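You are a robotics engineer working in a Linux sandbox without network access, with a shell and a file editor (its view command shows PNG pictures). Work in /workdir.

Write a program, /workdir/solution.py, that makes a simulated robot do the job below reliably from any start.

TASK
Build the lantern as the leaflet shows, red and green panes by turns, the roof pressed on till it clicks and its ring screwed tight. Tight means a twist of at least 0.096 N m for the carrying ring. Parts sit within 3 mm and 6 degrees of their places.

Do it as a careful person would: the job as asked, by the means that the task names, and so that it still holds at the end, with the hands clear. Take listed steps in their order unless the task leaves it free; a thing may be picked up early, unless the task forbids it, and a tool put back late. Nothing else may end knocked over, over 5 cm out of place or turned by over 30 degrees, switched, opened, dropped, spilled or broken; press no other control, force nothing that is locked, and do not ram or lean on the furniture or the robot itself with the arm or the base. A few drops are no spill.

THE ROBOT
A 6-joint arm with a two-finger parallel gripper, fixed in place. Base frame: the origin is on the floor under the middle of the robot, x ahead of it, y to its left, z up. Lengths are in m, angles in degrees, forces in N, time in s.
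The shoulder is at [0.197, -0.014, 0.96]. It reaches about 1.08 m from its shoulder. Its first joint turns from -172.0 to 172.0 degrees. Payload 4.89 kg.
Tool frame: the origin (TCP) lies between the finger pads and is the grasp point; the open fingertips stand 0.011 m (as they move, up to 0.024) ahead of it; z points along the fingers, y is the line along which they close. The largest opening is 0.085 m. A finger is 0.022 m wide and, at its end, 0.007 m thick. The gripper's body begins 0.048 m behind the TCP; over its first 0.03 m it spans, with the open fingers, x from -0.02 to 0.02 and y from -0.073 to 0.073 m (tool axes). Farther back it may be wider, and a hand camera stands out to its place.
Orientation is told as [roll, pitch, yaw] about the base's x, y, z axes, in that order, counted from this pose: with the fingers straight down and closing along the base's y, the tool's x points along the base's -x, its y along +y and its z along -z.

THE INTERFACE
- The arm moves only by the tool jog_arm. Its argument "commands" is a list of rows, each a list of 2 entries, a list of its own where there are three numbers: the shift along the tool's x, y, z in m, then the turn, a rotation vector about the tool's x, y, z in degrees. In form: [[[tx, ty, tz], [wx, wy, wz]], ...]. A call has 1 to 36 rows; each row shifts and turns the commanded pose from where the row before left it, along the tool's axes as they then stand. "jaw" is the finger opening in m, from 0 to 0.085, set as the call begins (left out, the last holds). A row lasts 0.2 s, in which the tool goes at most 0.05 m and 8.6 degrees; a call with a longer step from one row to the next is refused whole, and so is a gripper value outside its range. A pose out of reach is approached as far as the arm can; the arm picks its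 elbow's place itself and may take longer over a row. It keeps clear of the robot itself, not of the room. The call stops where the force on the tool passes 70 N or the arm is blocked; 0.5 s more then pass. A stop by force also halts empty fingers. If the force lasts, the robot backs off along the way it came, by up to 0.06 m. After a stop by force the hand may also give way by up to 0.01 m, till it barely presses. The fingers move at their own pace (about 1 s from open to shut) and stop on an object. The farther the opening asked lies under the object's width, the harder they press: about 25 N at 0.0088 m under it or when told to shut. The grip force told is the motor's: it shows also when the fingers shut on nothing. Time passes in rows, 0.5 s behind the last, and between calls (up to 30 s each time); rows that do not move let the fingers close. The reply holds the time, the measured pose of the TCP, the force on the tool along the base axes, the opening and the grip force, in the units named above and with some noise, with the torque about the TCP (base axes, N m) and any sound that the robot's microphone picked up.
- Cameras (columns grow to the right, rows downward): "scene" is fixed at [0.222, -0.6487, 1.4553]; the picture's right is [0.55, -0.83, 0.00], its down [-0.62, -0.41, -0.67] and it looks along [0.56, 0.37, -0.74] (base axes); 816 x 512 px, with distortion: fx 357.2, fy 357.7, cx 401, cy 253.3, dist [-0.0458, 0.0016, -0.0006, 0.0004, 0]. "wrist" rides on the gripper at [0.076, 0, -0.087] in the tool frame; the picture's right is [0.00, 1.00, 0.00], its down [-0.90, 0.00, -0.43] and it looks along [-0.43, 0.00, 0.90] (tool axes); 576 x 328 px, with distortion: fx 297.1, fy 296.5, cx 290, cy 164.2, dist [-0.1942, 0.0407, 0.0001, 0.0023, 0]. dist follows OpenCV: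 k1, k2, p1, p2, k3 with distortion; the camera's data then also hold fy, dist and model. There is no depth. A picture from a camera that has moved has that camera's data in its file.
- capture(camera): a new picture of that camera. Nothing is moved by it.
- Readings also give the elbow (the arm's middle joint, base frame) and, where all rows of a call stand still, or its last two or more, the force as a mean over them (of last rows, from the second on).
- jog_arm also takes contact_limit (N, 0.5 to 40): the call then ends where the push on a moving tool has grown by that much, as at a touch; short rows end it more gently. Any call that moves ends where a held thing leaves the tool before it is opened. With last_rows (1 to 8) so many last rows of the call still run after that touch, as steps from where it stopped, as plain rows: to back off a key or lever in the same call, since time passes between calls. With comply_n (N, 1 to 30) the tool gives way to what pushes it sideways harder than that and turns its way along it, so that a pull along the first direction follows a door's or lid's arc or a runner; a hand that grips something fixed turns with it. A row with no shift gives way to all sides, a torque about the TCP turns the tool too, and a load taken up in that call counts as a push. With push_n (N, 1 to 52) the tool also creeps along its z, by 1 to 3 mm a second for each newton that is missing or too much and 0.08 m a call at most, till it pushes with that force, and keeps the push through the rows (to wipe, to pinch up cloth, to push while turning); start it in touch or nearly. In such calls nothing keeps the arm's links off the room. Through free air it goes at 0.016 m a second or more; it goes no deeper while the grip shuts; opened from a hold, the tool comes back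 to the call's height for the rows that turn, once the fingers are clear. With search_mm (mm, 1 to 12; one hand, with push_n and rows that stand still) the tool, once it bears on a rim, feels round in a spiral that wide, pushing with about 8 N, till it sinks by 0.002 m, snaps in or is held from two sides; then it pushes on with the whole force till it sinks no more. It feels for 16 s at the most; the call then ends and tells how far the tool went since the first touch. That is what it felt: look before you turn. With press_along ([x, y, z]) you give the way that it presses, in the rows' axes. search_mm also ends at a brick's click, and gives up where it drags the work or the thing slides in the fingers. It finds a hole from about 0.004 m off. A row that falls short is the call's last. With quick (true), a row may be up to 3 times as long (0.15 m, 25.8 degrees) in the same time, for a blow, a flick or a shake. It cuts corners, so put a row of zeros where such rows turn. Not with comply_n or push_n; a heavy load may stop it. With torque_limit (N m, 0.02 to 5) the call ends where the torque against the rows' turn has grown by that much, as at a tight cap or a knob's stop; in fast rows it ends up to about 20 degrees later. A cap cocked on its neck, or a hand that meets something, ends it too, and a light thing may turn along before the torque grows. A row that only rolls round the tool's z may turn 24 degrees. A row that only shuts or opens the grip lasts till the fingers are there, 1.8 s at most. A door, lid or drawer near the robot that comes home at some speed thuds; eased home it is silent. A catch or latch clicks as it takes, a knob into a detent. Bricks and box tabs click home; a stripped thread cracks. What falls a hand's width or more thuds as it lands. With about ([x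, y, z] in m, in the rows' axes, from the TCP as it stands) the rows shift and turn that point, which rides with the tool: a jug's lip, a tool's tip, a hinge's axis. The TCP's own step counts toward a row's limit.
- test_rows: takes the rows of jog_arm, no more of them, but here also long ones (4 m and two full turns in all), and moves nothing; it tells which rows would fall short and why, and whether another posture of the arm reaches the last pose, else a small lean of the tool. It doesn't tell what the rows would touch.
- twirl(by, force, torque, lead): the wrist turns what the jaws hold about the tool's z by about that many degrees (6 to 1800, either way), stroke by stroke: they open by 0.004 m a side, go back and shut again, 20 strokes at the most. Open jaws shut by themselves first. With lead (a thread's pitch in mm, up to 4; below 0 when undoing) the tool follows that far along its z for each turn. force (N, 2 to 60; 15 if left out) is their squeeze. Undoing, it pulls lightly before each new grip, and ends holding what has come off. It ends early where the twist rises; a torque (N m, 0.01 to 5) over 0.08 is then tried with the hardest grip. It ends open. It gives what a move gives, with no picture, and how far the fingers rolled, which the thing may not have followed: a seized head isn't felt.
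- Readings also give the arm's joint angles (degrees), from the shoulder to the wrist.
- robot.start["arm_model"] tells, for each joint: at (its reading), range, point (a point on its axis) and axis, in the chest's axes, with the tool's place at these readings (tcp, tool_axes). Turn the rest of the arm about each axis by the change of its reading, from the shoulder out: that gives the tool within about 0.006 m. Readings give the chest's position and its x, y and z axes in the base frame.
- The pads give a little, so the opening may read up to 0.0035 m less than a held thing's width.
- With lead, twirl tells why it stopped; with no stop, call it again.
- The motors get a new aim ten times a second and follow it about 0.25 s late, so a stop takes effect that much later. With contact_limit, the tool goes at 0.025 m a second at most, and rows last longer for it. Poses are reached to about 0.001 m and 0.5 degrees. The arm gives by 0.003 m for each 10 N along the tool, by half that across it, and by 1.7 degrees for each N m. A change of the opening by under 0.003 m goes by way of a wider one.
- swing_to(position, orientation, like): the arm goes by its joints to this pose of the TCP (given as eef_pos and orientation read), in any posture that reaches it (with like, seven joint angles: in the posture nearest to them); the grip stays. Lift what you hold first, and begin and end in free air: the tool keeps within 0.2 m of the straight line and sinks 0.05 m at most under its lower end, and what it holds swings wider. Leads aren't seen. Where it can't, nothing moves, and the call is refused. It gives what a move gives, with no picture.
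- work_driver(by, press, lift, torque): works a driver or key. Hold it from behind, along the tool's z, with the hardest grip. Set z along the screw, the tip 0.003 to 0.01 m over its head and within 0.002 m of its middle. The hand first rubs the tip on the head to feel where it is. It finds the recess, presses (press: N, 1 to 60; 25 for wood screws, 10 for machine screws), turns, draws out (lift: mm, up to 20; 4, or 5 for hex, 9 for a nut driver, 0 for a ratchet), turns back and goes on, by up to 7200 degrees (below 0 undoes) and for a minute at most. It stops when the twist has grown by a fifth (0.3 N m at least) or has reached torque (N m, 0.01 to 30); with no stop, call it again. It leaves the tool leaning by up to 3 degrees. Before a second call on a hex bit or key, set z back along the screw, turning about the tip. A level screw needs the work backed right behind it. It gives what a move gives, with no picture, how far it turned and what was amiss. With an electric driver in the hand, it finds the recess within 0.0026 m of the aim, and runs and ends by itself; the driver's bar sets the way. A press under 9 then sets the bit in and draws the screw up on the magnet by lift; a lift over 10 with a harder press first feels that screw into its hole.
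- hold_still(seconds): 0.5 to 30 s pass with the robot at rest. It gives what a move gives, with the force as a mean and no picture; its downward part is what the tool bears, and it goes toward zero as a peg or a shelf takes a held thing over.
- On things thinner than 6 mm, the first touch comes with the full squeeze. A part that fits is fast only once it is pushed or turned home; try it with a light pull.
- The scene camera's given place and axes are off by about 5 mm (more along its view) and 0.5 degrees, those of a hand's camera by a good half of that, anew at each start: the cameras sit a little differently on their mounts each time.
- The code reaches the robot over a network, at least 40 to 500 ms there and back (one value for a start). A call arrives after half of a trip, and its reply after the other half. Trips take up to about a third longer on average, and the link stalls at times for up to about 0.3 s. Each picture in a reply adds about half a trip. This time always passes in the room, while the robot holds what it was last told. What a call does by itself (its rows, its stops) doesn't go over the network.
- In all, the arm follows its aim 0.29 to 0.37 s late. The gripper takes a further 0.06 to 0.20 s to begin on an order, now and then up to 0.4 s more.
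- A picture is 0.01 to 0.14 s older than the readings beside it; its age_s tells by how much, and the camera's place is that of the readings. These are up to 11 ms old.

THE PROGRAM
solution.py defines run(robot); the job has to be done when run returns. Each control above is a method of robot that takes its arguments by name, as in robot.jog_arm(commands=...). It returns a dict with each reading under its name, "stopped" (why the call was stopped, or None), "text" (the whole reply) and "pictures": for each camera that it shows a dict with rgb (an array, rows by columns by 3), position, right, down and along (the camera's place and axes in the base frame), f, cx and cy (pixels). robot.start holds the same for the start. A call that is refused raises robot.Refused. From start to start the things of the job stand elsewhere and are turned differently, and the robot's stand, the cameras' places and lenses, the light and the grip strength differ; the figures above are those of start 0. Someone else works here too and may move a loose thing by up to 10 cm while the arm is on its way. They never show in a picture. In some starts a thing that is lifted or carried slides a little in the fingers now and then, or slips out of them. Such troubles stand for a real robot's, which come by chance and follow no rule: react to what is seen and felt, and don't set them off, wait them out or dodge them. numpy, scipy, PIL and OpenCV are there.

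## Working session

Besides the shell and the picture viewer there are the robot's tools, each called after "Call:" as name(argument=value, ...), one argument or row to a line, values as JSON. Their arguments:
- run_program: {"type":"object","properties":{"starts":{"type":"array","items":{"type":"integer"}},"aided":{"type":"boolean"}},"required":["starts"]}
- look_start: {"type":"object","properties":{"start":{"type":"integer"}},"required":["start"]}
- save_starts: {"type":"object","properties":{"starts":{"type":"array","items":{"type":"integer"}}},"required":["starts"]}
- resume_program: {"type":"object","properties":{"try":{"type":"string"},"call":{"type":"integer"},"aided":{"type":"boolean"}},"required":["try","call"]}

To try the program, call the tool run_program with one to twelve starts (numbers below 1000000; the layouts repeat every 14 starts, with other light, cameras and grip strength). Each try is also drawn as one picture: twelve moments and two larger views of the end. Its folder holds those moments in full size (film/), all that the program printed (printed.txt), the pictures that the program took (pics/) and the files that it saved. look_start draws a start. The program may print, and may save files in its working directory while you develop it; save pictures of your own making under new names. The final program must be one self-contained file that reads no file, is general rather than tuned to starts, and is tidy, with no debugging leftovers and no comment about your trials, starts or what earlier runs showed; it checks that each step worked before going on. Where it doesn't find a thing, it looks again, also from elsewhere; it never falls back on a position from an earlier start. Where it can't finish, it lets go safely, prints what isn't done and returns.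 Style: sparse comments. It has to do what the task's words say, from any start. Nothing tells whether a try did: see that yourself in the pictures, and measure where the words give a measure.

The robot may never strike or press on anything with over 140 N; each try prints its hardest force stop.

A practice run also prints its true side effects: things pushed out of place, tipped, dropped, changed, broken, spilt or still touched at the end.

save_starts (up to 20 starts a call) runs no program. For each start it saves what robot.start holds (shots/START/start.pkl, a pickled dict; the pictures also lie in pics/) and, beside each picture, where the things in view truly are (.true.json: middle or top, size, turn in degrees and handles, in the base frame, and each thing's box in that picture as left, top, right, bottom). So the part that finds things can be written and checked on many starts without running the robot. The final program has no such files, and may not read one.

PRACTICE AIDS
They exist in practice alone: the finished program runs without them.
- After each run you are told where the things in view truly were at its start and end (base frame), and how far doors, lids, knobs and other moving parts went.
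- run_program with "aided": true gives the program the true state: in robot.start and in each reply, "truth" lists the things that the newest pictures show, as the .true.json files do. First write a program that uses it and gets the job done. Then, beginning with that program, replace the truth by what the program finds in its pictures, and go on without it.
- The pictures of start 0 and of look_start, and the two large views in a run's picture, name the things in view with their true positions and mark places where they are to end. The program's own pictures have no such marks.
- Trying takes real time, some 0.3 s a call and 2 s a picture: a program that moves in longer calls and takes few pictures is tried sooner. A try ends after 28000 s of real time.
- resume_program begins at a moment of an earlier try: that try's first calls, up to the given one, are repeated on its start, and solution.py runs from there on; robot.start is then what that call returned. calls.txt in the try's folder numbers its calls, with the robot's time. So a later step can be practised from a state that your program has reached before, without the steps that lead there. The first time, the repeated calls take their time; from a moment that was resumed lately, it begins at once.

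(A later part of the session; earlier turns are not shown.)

```bash
cd /workdir && cat src/p3_arm.py && cat dev/wrap.py && cat dev/build.py && cat dev/x_drop.py
```

```text
# The arm's links.
PAN_AXIS, UPPER_ARM, FOREARM, SIDESTEP, WRIST, HAND = np.array([60.0, 0.0, 960.0]), 425, 392, 134, 100, 242
STRETCH, ROLL_LIMIT, SITE_RADIUS = 812, 170, 828
STILL = [[0, 0, 0], [0, 0, 0]]


def radius(place):
    return length(np.asarray(place)[..., :2] - PAN_AXIS[:2])


def bearing(place):
    return heading(np.asarray(place)[:2] - PAN_AXIS[:2])


def polar(distance, angle, z):
    return PAN_AXIS * (1, 1, 0) + towards(angle) * distance + UP * z


class Posture:
    """How the arm stands for a pose of the tool."""

    def __init__(self, tool):
        x, z = tool[:3, 0], tool[:3, 2]
        wrist = at(tool) - HAND * z
        self.pan = bearing(wrist) - np.degrees(np.arcsin(SIDESTEP / max(radius(wrist), SIDESTEP)))
        side = towards(self.pan + 90)
        ahead = np.cross(z, side) / length(np.cross(z, side))
        self.roll = np.degrees(np.arctan2(-x @ np.cross(z, ahead), -x @ ahead))
        self.chain = [at(tool) - 150 * z, wrist, wrist - WRIST * ahead, wrist - WRIST * ahead - SIDESTEP * side]
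        self.stretch = length(self.chain[-1] - PAN_AXIS)
        self.possible = self.stretch < STRETCH and abs(self.roll) < ROLL_LIMIT

    def balls(self):
        """The wrist and the forearm as balls: x, y, z, radius."""
        way = (self.chain[-1] - PAN_AXIS) / self.stretch
        along = min((UPPER_ARM ** 2 - FOREARM ** 2 + self.stretch ** 2) / (2 * self.stretch), UPPER_ARM)
        upward = np.cross(way, towards(self.pan + 90))
        chain = self.chain + [PAN_AXIS + way * along + upward * np.sqrt(UPPER_ARM ** 2 - along ** 2)]
        centres = np.vstack([np.linspace(a, b, int(length(b - a) / 25) + 2) for a, b in zip(chain, chain[1:])])
        housing = self.chain[-1] - np.outer((0, 20), towards(self.pan + 90))
        return np.vstack([np.c_[centres, np.full(len(centres), 48.0)], np.c_[housing, np.full(2, 66.0)]])


@lru_cache(maxsize=64)
def hand_balls(opening):
    """The fingers, the gripper's body and the camera as balls in the tool's frame."""
    points = []
    for part in finger_shape(opening):
        for side in part.reshape(2, -1, 3):
            points += [np.linspace(a, b, int(length(b - a) / 6) + 1, endpoint=False)
                       for a, b in zip(side, np.roll(side, -1, 0))]
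    points = np.vstack(points)
    points = np.vstack([points[points[:, 0] > 0] * (share, 1, 1) for share in (-1, -0.5, 0, 0.5, 1)])
    body = [(0, 0, -70, 22), (0, 0, -125, 55), (76, 0, -87, 34), (50, 0, -115, 28)]
    collar = [(*(towards(angle) * 40 - UP * 94), 17) for angle in range(0, 360, 24)]
    return np.vstack([np.c_[points, np.ones(len(points))], body, collar])


def columns(parts):
    """Upright cylinders around the parts: x, y, radius, top."""
    return np.array([[*p[:, :2].mean(0), length(p[:, :2] - p[:, :2].mean(0)).max(), p[:, 2].max()] for p in parts])


def all_balls(tool, hand):
    return np.vstack([np.c_[apply(tool, hand[:, :3]), hand[:, 3]], Posture(tool).balls()])


def lowest(tool, hand, arm=False):
    balls = all_balls(tool, hand) if arm else np.c_[apply(tool, hand[:, :3]), hand[:, 3]]
    return (balls[:, 2] - balls[:, 3]).min()


def clearance(tool, hand, obstacles, ample=15.0):
    """The least gap between the obstacles and the hand or the arm, up to an ample one."""
    gaps = [ample]
    balls = all_balls(tool, hand)
    for group in (balls[balls[:, 3] <= 1], balls[balls[:, 3] > 1]):
        middle = group[:, :2].mean(0)
        span = (length(group[:, :2] - middle) + group[:, 3]).max() + ample
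        near = obstacles[(length(obstacles[:, :2] - middle) - obstacles[:, 2] < span)
                         & (obstacles[:, 3] > (group[:, 2] - group[:, 3]).min() - ample)]
        aside = length(group[:, None, :2] - near[:, :2]) - near[:, 2]
        above = group[:, 2:3] - near[:, 3]
        gap = np.where((aside > 0) & (above > 0), np.hypot(aside, above), np.maximum(aside, above))
        gaps.append((gap - group[:, 3:]).min(initial=ample))
    return min(gaps)


def within_reach(tool):
    """The pose, leaned outward as little as the arm needs."""
    axis = towards(bearing(at(tool)) - 90)
    for lean in np.arange(0, 40, 0.5):
        leaned = pose(at(tool), axis * lean) @ pose(-at(tool)) @ tool
        if Posture(leaned).stretch < STRETCH + 1:
            return leaned
    return tool


def waypoints(start, goal, step):
    """Poses along a straight line, with the hand turning the way that its last joint allows."""
    def numbers(tool):
        axis = np.cross(-UP, tool[:3, 2])
        swing = axis * np.degrees(np.arctan2(length(axis), -tool[2, 2])) / max(length(axis), 1e-9)
        posture = Posture(tool)
        return np.r_[at(tool), swing, wrap(yaw_of(pose(turn=-swing) @ tool), near=posture.pan - posture.roll)]

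    first, last = numbers(start), numbers(goal)
    change = last - first
    count = int(np.ceil(max(length(change[:3]) / step, (length(change[3:6]) + abs(change[6])) / 7, 0.01)))
    return [within_reach(pose(v[:3], v[3:6]) @ tool_pose((0, 0, 0), v[6]))
            for v in np.linspace(first, last, count + 1)[1:]]


class Arm:
    def __init__(self, robot):
        self.robot, self.eye = robot, Eye()
        self.holding = self.latched = False
        self.read(robot.start)

    def read(self, reply):
        turn = Rotation.from_euler("xyz", reply["orientation"], degrees=True).as_rotvec()
        self.tool = pose(np.array(reply["eef_pos"]) * 1000, np.degrees(turn)) @ pose(turn=(0, 180, 0))
        self.opening, self.squeeze = reply["gripper_width"] * 1000, reply["grasp_force"]
        self.force = np.array(reply.get("mean force", reply["ft_force"]), float)
        self.twist = -np.array(reply["wrist_torque"], float) @ self.tool[:3, 2]
        self.stopped = reply.get("stopped") or ""
        if "leant on" in reply["text"]:
            self.stopped += " the arm leant on something"
        self.listen(reply)

    def listen(self, reply):
        """The roof's catch snaps as it takes and pops as it lets go."""
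        heard = str(reply.get("heard"))
        if "snap" in heard or "pop" in heard:
            self.latched = heard.rfind("snap") > heard.rfind("pop")

    def look(self):
        reply = self.robot.capture(camera="wrist")
        self.listen(reply)
        return Shot(reply["pictures"]["wrist"], self.tool, self.opening, self.eye)

    def jog(self, rows, opening=None, **options):
        """Runs rows given in mm and degrees. True if something stopped them."""
        if opening is not None:
            options["jaw"] = float(np.clip(opening, 0, 85)) / 1000
        for first in range(0, len(rows), 36):
            commands = [[[float(v) / 1000 for v in shift], [float(v) for v in turn]]
                        for shift, turn in rows[first:first + 36]]
            self.read(self.robot.jog_arm(commands=commands, **options))
            if self.holding and (self.opening < self.holding - 1.5 or "left the tool" in self.stopped):
                self.holding = False
                raise Lost("it slipped out of the fingers")
            if self.stopped:
                return True
        return False

    def follow(self, frames, **options):
        rows = []
        for before, after in zip([self.tool] + frames, frames):
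            shift, turn = at(inverse(before) @ after), turn_between(before, after)
            count = int(max(length(shift) / 49, length(turn) / 8.5)) + 1
            rows += [[pose(turn=-turn * k / count)[:3, :3] @ shift / count, turn / count] for k in range(count)]
        return self.jog(rows, **options)

    def move(self, goal, step=40, **options):
        return self.follow(waypoints(self.tool, goal, step), **options)

    def travel(self, goal, height, opening=None):
        """Up to that height, across, and down to the goal."""
        height = max(height, min(at(self.tool)[2], at(goal)[2]))
        frames, start = [], self.tool
        for stop in (raised(start, max(height - at(start)[2], 0)), raised(goal, max(height - at(goal)[2], 0)), goal):
            if length(at(stop) - at(start)) + length(turn_between(start, stop)) > 1:
                frames += waypoints(start, stop, 30 if self.holding else 42)
                frames.append(frames[-1])
                start = stop
        if self.follow(frames or [goal], opening=opening):
            raise Trouble("the arm was stopped on its way: " + self.stopped)

    def settle(self, goal, ahead=20.0, tolerance=0.45, tries=6):
        """Brings the point so far ahead of the TCP onto that of the goal, by the arm's own readings."""
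        point = np.array([0, 0, ahead])
        if length(at(goal) - at(self.tool)) > 3:
            self.move(goal, 15)
        for _ in range(tries):
            miss, turn = apply(goal, point) - apply(self.tool, point), turn_between(self.tool, goal)
            turn = 0.7 * turn * (length(turn) > 0.45)
            if length(miss[:2]) < tolerance and abs(miss[2]) < min(1.2, 0.3 + tolerance) and not turn.any():
                break
            self.jog([[0.7 * miss @ self.tool[:3, :3] - np.cross(np.radians(turn), point), turn], STILL])

    def feel(self, way, stages, limit):
        """Goes along a way in stages of (distance, step), past light rubbing. True if it met something."""
        origin, ends = at(self.tool), np.cumsum([distance for distance, _ in stages])
        for _ in range(8):
            before = gone = (at(self.tool) - origin) @ way
            rows = []
            while gone < ends[-1] - 0.2:
                step = min(stages[np.searchsorted(ends, gone + 0.1)][1], ends[-1] - gone)
                rows.append([way @ self.tool[:3, :3] * step, (0, 0, 0)])
                gone += step
            if not self.jog(rows, contact_limit=limit):
                return False
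            if (at(self.tool) - origin) @ way - before < 0.8:
                break
        return True

    def grip(self):
        self.jog([STILL] * 3, opening=0)
        return self.opening

    def ease_grip(self, squeeze):
        """From the full grip on a thin part down to that squeeze."""
        self.jog([STILL] * 3, opening=self.opening * (1 - squeeze / max(self.squeeze, 2 * squeeze)))

    def release(self, opening):
        self.holding = False
        self.jog([STILL] * 2, opening=opening)


# ---- development logging ----
import pickle as _pk, time as _tm, traceback as _tb
_JT = open('joints.txt', 'w', buffering=1); _LOG = open('log.txt', 'w', buffering=1); _S = {'n': 0, 'd': 0, 't': 0, 'calls': -1, 'truth': {}}
np.set_printoptions(precision=2, suppress=True, linewidth=220)
def _f(v):
    if isinstance(v, Thing): return '%s@%s' % (v.kind, _f(v.frame))
    if isinstance(v, np.ndarray) and v.shape == (4, 4): return '<%.1f %.1f %.1f y%.1f t%.1f>' % (*at(v), yaw_of(v), np.degrees(np.arccos(min(abs(v[2, 2]), 1))))
    if isinstance(v, np.ndarray): return str(v) if v.size < 13 else '..'
    if isinstance(v, (float, np.floating)): return '%.2f' % v
    if isinstance(v, (tuple, list)): return '(' + ','.join(_f(x) for x in v) + ')' if len(v) < 5 else '..'
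    if isinstance(v, (int, str, bool, type(None), np.integer, np.bool_)): return str(v)
    return '.'
def _log(*a): print('%6.1f #%d' % (_S['t'], _S['calls']), ' ' * _S['d'] + ' '.join(map(str, a)), file=_LOG)
def _trace(owner, name, enter=False, extra=None):
    fn = owner[name] if isinstance(owner, dict) else getattr(owner, name)
    def w(*a, **k):
        args = ','.join(_f(x) for x in a if _f(x) != '.')
        if enter: _log('>' + name, args)
        _S['d'] += 1
        try: r = fn(*a, **k)
        except Exception as e:
            _S['d'] -= 1; _log('!' + name, type(e).__name__, e); raise
        _S['d'] -= 1
        if not enter or r is not None: _log(name, args if not enter else '', '->', _f(r), extra(a, r) if extra else '')
        return r
    if isinstance(owner, dict): owner[name] = w
    else: setattr(owner, name, w)
_refine = refine
def refine(*a, **k):
    r = _refine(*a, **k)
    if not _S.get('quiet'): _log('refine', _f(r[0]), r[1], 'd' + _f(inverse(a[2]) @ r[0]))
    return r
_locate = locate
def locate(*a):
    _S['quiet'] = 1
    _pk.dump(dict(kind=a[0], n=_S['n'], count=len(a[1]), z=a[2].z, centre=a[3].place([a[3].count / 2] * 2), known=a[4], searched=a[5] if len(a) > 5 else ()), open('loc_%03d.pkl' % _S['n'], 'wb'))
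    try: return _locate(*a)
    finally: _S['quiet'] = 0
_trace(globals(), 'sight_sheet', extra=lambda a, r: 'd' + _f(at(inverse(a[1]) @ r[0])))
for _n in 'survey seek_base measure_base find sight grip set_down drag_base lower_into deliver install press_roof screw_ring tighten give_up recover'.split(): _trace(Job, _n, enter=True)
for _n in 'base_stayed mean_twist close_on'.split(): _trace(Job, _n)
for _n in 'detect locate resting_place choose_site'.split(): _trace(Bench, _n)
_trace(Bench, 'rest', extra=lambda a, r: _f(a[1]) + ' mid' + _f(np.vstack(a[1].parts()).mean(0)))
_trace(Job, 'let_go', extra=lambda a, r: 'F' + _f(a[0].arm.force))
_trace(Arm, 'feel', extra=lambda a, r: _f(a[0].tool) + ' F' + _f(a[0].force)); _trace(Arm, 'grip')
_trace(Arm, 'settle', extra=lambda a, r: 'miss' + _f(apply(a[1], (0, 0, a[2] if len(a) > 2 else 20)) - apply(a[0].tool, (0, 0, a[2] if len(a) > 2 else 20))))
_read = Arm.read
def _read2(self, reply):
    _read(self, reply); _S['rep'] = reply; _S['t'] = reply['time']; _S['calls'] += 1
    odd = {k: v for k, v in reply.items() if k not in ('stopped', 'text', 'time', 'eef_pos', 'orientation', 'ft_force', 'wrist_torque', 'gripper_width', 'grasp_force', 'joint angles', 'elbow', "joints allow a turn about the tool's z of", 'chest position', 'chest axes', 'truth', 'pictures', 'mean force', 'arm_model') and not k.startswith('stopped') and 'so far' not in k}
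    if odd or (self.stopped and 'as much as was asked' not in self.stopped): _log('**', self.stopped.split('; the comm')[0], odd, _f(self.tool), 'w%.1f' % self.opening)
    _JT.write('%.1f #%d %s %s w%.1f F%s T%s %s\n' % (_S['t'], _S['calls'], _f(self.tool), reply['joint angles'], self.opening, reply.get('mean force', reply['ft_force']), reply['wrist_torque'], self.stopped[:60]))
    if abs(reply['joint angles'][6] - Posture(self.tool).roll) > 3: _log('** roll', reply['joint angles'], Posture(self.tool).roll)
Arm.read = _read2
def _truth(ts):
    for t in ts:
        n = t['name']; c = np.array(t['centre']) * 1000; sheet = 'pane' in n or 'band' in n
        old = _S['truth'].setdefault(n, [])
        if not sheet: del old[:-1]
        if not any(length(c - o) < 1.8 and abs(t['tilt'] - ot) < 3 for o, ot in old):
            if not sheet or t['tilt'] > 2 or not any(abs(c[2] - z) < 1.1 for z in (779, 762)): _log('TRUTH', n, c, 'yaw', t['yaw'], 'tilt', t['tilt'])
            old.append((c, t['tilt']))
_run = run
def run(robot):
    class R:
        Refused = robot.Refused; start = robot.start
        def __getattr__(self, n): return getattr(robot, n)
        def capture(self, **k):
            rep = robot.capture(**k); d = dict(rep['pictures'][k['camera']])
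            _truth(rep.get('truth') or []); _S['calls'] += 1; out = rep; rep = {**_S['rep'], **rep}
            Rm = Rotation.from_euler('xyz', rep['orientation'], degrees=True).as_matrix() @ np.diag([-1., 1, -1])
            d.update(p=np.array(rep['eef_pos']), R=Rm, rep={a: b for a, b in rep.items() if a != 'pictures'}, mount=_S['eye'].mount, wood=_S['eye'].wood)
            _pk.dump(d, open('snap_%03d_x.pkl' % _S['n'], 'wb')); _log('snap', _S['n']); _S['n'] += 1
            return out
    _init = Eye.__init__
    def _i(self): _init(self); _S['eye'] = self
    Eye.__init__ = _i
    t0 = _tm.time()
    try: _run(R())
    except Exception: _tb.print_exc(); _log(_tb.format_exc())
    _log('END real %.0f s, cpu %.0f' % (_tm.time() - t0, _tm.process_time()), 'mount', _f(at(_S['eye'].mount)))
import glob,sys,os
os.chdir('/workdir')
s=''.join(open(f).read() for f in sorted(glob.glob('src/p*.py')))
if len(sys.argv)>1:
    s+=open('dev/wrap.py').read()
    for f in sys.argv[2:]: s+=open(f).read()
open('solution.py','w').write(s); compile(s,'solution.py','exec'); print(len(s.splitlines()),'lines')

# deliberate drops, to exercise the recovery
_D = {'done': set(), 'rnd': None, 'bad': []}
CHANCE = {'cup': 1, 'tea': 1, 'red': .7, 'green': .6, 'band': .6, 'roof': .6, 'ring': 1}
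_deliver, _install = Job.deliver, Job.install
def _deliver2(self, local, turns, entry):
    thing, arm = self.held, self.arm
    if _D['rnd'] is None: _D['rnd'] = np.random.default_rng(int(abs(at(self.bench.base.frame)).sum() * 1000) + SEED)
    rnd = _D['rnd']
    if id(thing) not in _D['done']:
        _D['done'].add(id(thing))
        if rnd.random() < CHANCE[thing.kind]:
            way, top = (self.bench.base.place - at(arm.tool)) * (1, 1, 0), self.safe_height() - at(arm.tool)[2]
            if rnd.random() < .7: arm.move(raised(arm.tool, top * rnd.uniform(.15, 1)), 25); phase = 'rise'
            else:
                self.rise(); phase = 'near'
                arm.move(pose(way / length(way) * rnd.uniform(5, max(min(length(way) - 110, 70), 10))) @ arm.tool @ pose(turn=(0, 0, rnd.uniform(-20, 20))))
            arm.holding = False; _log('DROP', thing.kind, phase, _f(arm.tool @ thing.hold))
            arm.jog([STILL] * 3, opening=arm.opening + 10)
            raise Lost('test drop')
    return _deliver(self, local, turns, entry)
def _install2(self, kind, local, turns, rim):
    if kind in ('tea', 'band', 'ring') and any(length(p - at(local)[:2]) < 1 and k == {'tea': 'cup', 'ring': 'roof'}.get(kind, k) for k, p in _D['bad']): return
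    try: _install(self, kind, local, turns, rim); _log('DONE', kind)
    except Trouble as e:
        _log('FAIL', kind, e); _D['bad'].append((kind, at(local)[:2]))
        if self.held: self.give_up(); self.held = None
        t = _D.get('thing')
        if t in self.bench.loose: self.bench.loose.remove(t); t.shape = t.shape; self.bench.racks.append(t) if t.place[2] < 790 else 0
_recover = Job.recover
def _recover2(self, thing, seat=None): _D['thing'] = thing; return _recover(self, thing, seat)
Job.deliver, Job.install, Job.recover = _deliver2, _install2, _recover2
SEED = 2
```

```bash
cd /workdir && cat src/p1_geom.py && cat dev/dsum.py && cat dev/ed.py
```

```text
"""Builds the lantern: cup, tea light, red panes, green panes, bands, roof, ring.

Lengths are in mm and angles in degrees; only the class Arm speaks metres.
A pose is a 4 x 4 matrix. A thing's origin lies in the middle of its underside.
"""
from collections import namedtuple
from copy import copy
from functools import lru_cache
from itertools import cycle, product

import cv2
import numpy as np
from scipy.spatial.transform import Rotation

# Sizes of the kit's parts.
FLOOR, POST_TOP, POST_RADIUS, CHANNEL, BASE_RADIUS = 18.0, 110.0, 62.7, 53.65, 75.0
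SHEET_WIDTH, SHEET_THICK, PANE_HEIGHT, BAND_HEIGHT = 53.0, 3.0, 62.0, 28.0
RACK_WIDTH, RACK_LENGTH, RACK_HEIGHT, SLOT_FLOOR = 60.0, 238.0, 16.0, 8.0
SLOTS = np.arange(-100.0, 101.0, 40.0)
CUP_HEIGHT, TEA_HEIGHT, STUD_TOP, PEG_TOP, HOOP_WIDTH = 50.2, 17.0, 73.5, 28.0, 35.0
TEA_SEAT, ROOF_SEAT, RING_START, RING_PITCH = 61.0, 102.0, 172.4, 1.0
STEM_WIDTH, LEAFLET_HEIGHT = 14.2, 280.0

NAMES = {"base": "base", "cup": "candle cup", "tea": "tea light", "red": "red pane", "green": "green pane",
         "band": "pierced band", "roof": "roof", "ring": "carrying ring"}
UP = np.array([0.0, 0.0, 1.0])


class Trouble(Exception):
    """A step can't be finished."""


class Lost(Trouble):
    """The part is not where it was thought to be: not in the hand, or not in its place."""


def wrap(angle, period=360.0, near=0.0):
    return (angle - near + period / 2) % period - period / 2 + near


def heading(vector):
    return np.degrees(np.arctan2(vector[1], vector[0]))


def towards(angle):
    return np.array([np.cos(np.radians(angle)), np.sin(np.radians(angle)), 0.0])


def pose(place=(0, 0, 0), turn=(0, 0, 0)):
    result = np.eye(4)
    result[:3, :3] = Rotation.from_rotvec(np.radians(turn)).as_matrix()
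    result[:3, 3] = place
    return result


def standing(place, yaw=0.0):
    return pose(place, (0, 0, yaw))


def tool_pose(place, yaw, lean=0.0):
    """Fingers down, then leaned towards the heading yaw; the camera looks that way too."""
    return standing(place, yaw) @ pose(turn=(0, 180 - lean, 0))


def raised(frame, height):
    return pose(UP * height) @ frame


def at(frame):
    return frame[:3, 3]


def yaw_of(frame):
    return heading(frame[:3, 1]) - 90


def turn_between(first, second):
    return np.degrees(Rotation.from_matrix(first[:3, :3].T @ second[:3, :3]).as_rotvec())


def tilt_of(frame):
    return np.degrees(np.arccos(np.clip(frame[2, 2], -1, 1)))


def apply(frame, points):
    return np.asarray(points) @ frame[:3, :3].T + at(frame)


def inverse(frame):
    return np.linalg.inv(frame)


def length(vector):
    return np.linalg.norm(vector, axis=-1)


def lathe(profile, sides=36):
    angles = np.radians(30 + np.arange(sides) * 360 / sides)
    stretch = 1 / np.cos(np.pi / sides)
    return np.array([[r * stretch * np.cos(a), r * stretch * np.sin(a), z]
                     for r, z in profile for a in angles])


def box(xs, ys, zs):
    return np.array([[x, y, z] for x in xs for y in ys for z in zs], float)


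def prism(half_width, section):
    return np.array([[x, y, z] for x in (-half_width, half_width) for y, z in section], float)


def hoop(radius, wire, height, pieces=18):
    a, b = np.meshgrid(np.linspace(0, 2 * np.pi, pieces + 1), np.arange(10) * np.pi / 5, indexing="ij")
    out = radius + wire * np.cos(b)
    rings = np.stack([out * np.cos(a), wire * np.sin(b), height + out * np.sin(a)], -1)
    return [rings[i:i + 2].reshape(-1, 3) for i in range(pieces)]


def base_shape():
    parts = [lathe([(64.5, 10.5), (64.5, 14.5), (62.2, 16.8)], 6)]
    for side in range(6):
        spin = standing((0, 0, 0), 60 * side)
        for sign in (1, -1):
            parts.append(apply(spin, box((50.0, 57.3), (23 * sign, 29.1 * sign), (16.8, POST_TOP))))
        parts.append(apply(spin, lathe([(2.9, 16.8), (2.9, POST_TOP)], 12) + towards(30) * POST_RADIUS))
    return parts


def slabs(width, depth, height, across=1, along=1):
    """A box, cut into smaller ones."""
    xs, ys = np.linspace(-width / 2, width / 2, across + 1), np.linspace(-depth / 2, depth / 2, along + 1)
    return [box(xs[i:i + 2], ys[j:j + 2], (0, height)) for i in range(across) for j in range(along)]


def racked_shape(height):
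    return [slabs(SHEET_WIDTH, SHEET_THICK, height)[0] + (0, y, SLOT_FLOOR) for y in SLOTS]


def placed(frame, shape):
    return [apply(frame, part) for part in shape]


# A shape is a list of convex parts.
SHEETS = {"red": PANE_HEIGHT, "green": PANE_HEIGHT, "band": BAND_HEIGHT}
SHAPES = {
    "base": base_shape(),
    "roof": [lathe([(62.6, 0), (62.6, 11.1), (54.5, 15.6)], 6),
             lathe([(54.5, 15.6), (42.8, 32.7), (27.9, 44.8), (12.2, 51)], 6),
             lathe([(12.2, 40), (12.2, 64.5)]), lathe([(2.2, 50), (2.2, STUD_TOP)], 12)],
    "cup": [lathe([(15.8, 0), (15.8, 1.4), (7.1, 8.5)]), lathe([(7.1, 5), (7.1, 40)]),
            lathe([(7.1, 32.8), (22.2, 42.6), (22.2, CUP_HEIGHT)])],
    "ring": [lathe([(10.15, 0), (10.15, 3.1), (7.3, 5.7)], 24),
             lathe([(7.3, 3), (7.3, 13.4), (3, 16.4)], 24)] + hoop(14.9, 2.63, 31),
    "tea": [lathe([(19, TEA_HEIGHT - 0.01), (19, TEA_HEIGHT)])],
    "rack": slabs(RACK_WIDTH, RACK_LENGTH, RACK_HEIGHT),
    **{kind: slabs(SHEET_WIDTH, SHEET_THICK, height) for kind, height in SHEETS.items()},
}
RACK_TABS = [box((-13, 13), (side * 116, side * 146), (0, 8)) for side in (1, -1)]
PERIOD = {"base": 60, "roof": 60, "ring": 180, "rack": 180}

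# The same things as the hand has to keep clear of them.
BULK = {**SHAPES, "rack": slabs(RACK_WIDTH - 6, RACK_LENGTH + 30, RACK_HEIGHT - 3, 3, 14),
        "tea": [lathe([(19, 0), (19, TEA_HEIGHT)])],
        **{kind: slabs(SHEET_WIDTH, SHEET_THICK, height, 8) for kind, height in SHEETS.items()}}


def fingertip(opening):
    """How far the fingertips stand ahead of the TCP."""
    return 24 - 57.15 + np.sqrt(57.15 ** 2 - (opening / 2 - 5.5) ** 2)


def finger_shape(opening):
    y, z = opening / 2, fingertip(opening)
    finger = [prism(11, [(y, z), (y + 7, z), (y + 7.5, z - 37), (y, z - 37)]),
              prism(7.5, [(y + 7, z - 3), (y + 14, z - 16), (y + 15, z - 37), (y + 7, z - 37)]),
              prism(13.5, [(y + 1, z - 37), (y + 16, z - 33), (y + 31, z - 48), (y + 1, z - 50)]),
              prism(19.5, [(y + 1, z - 41), (y + 10, z - 38), (y + 31, z - 50), (66, -72), (66, -90), (7, -90)])]
    return finger + [part * (1, -1, 1) for part in finger]
# dsum.py PREFIX [all]: one line for each drop
import glob,re,sys
from collections import Counter
C=Counter()
for f in sorted(glob.glob(f'/workdir/runs/{sys.argv[1]}*/log.txt')):
    cur=None; run=f.split('/')[3][9:]
    for l in open(f):
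        w=l.split()
        if len(w)<3: continue
        if w[2]=='DROP' or (w[2].startswith('!') and 'slipped out' in l and cur is None):
            if cur is None: cur=dict(t=w[0],k=w[3] if w[2]=='DROP' else 'slip',ev=[w[4]+w[7][:3]] if w[2]=='DROP' else [],tr=None)
            continue
        if cur is None:
            if w[2]=='FAIL': print(run,w[0],'FAIL without drop',l.split('FAIL')[1].strip())
            continue
        if w[2]=='TRUTH':
            m=re.search(r'TRUTH (\w+) .*\[ *(\S+) +(\S+) +(\d+).*tilt (\d+)',l)
            if m and (int(m[5])>2 or cur['tr'] is None): cur['tr']=1; cur['ev'].append(f'T:{m[1][:3]}{m[4]}/{m[5]}')
        elif w[2]=='locate': cur['ev'].append('L'+re.search(r'-> \((\S+?),',l)[1][1:])
        elif w[2]=='>set_down': cur['ev'].append('set')
        elif w[2]=='close_on' and l.strip().endswith('False'): cur['ev'].append('miss')
        elif w[2]=='lower_into' and 'False' in l: cur['ev'].append('noin')
        elif w[2]=='!sight': cur['ev'].append('unseen')
        elif w[2]=='**' and 'left the tool' in l: cur['ev'].append('slip')
        elif w[2] in('DONE','FAIL'):
            C[cur['k'],w[2]]+=1; odd=w[2]=='FAIL' or any(e in cur['ev'] for e in('miss','noin','slip')) or sum(e[0]=='L' for e in cur['ev'])>2
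            if odd or len(sys.argv)>2: print(run,cur['t'],cur['k'],' '.join(cur['ev'])[:150],w[2],' '.join(w[4:])[:28])
            cur=None
print(sorted(C.items()))
def sub(f, a, b, n=1):
    s=open(f).read(); assert s.count(a)>=1, (f,a); assert n!=1 or s.count(a)==1,(f,a,s.count(a)); open(f,'w').write(s.replace(a,b))
p1,p2,p3,p4,p5=['/workdir/src/'+x for x in ('p1_geom.py','p2_vision.py','p3_arm.py','p4_job.py','p5_steps.py')]
```

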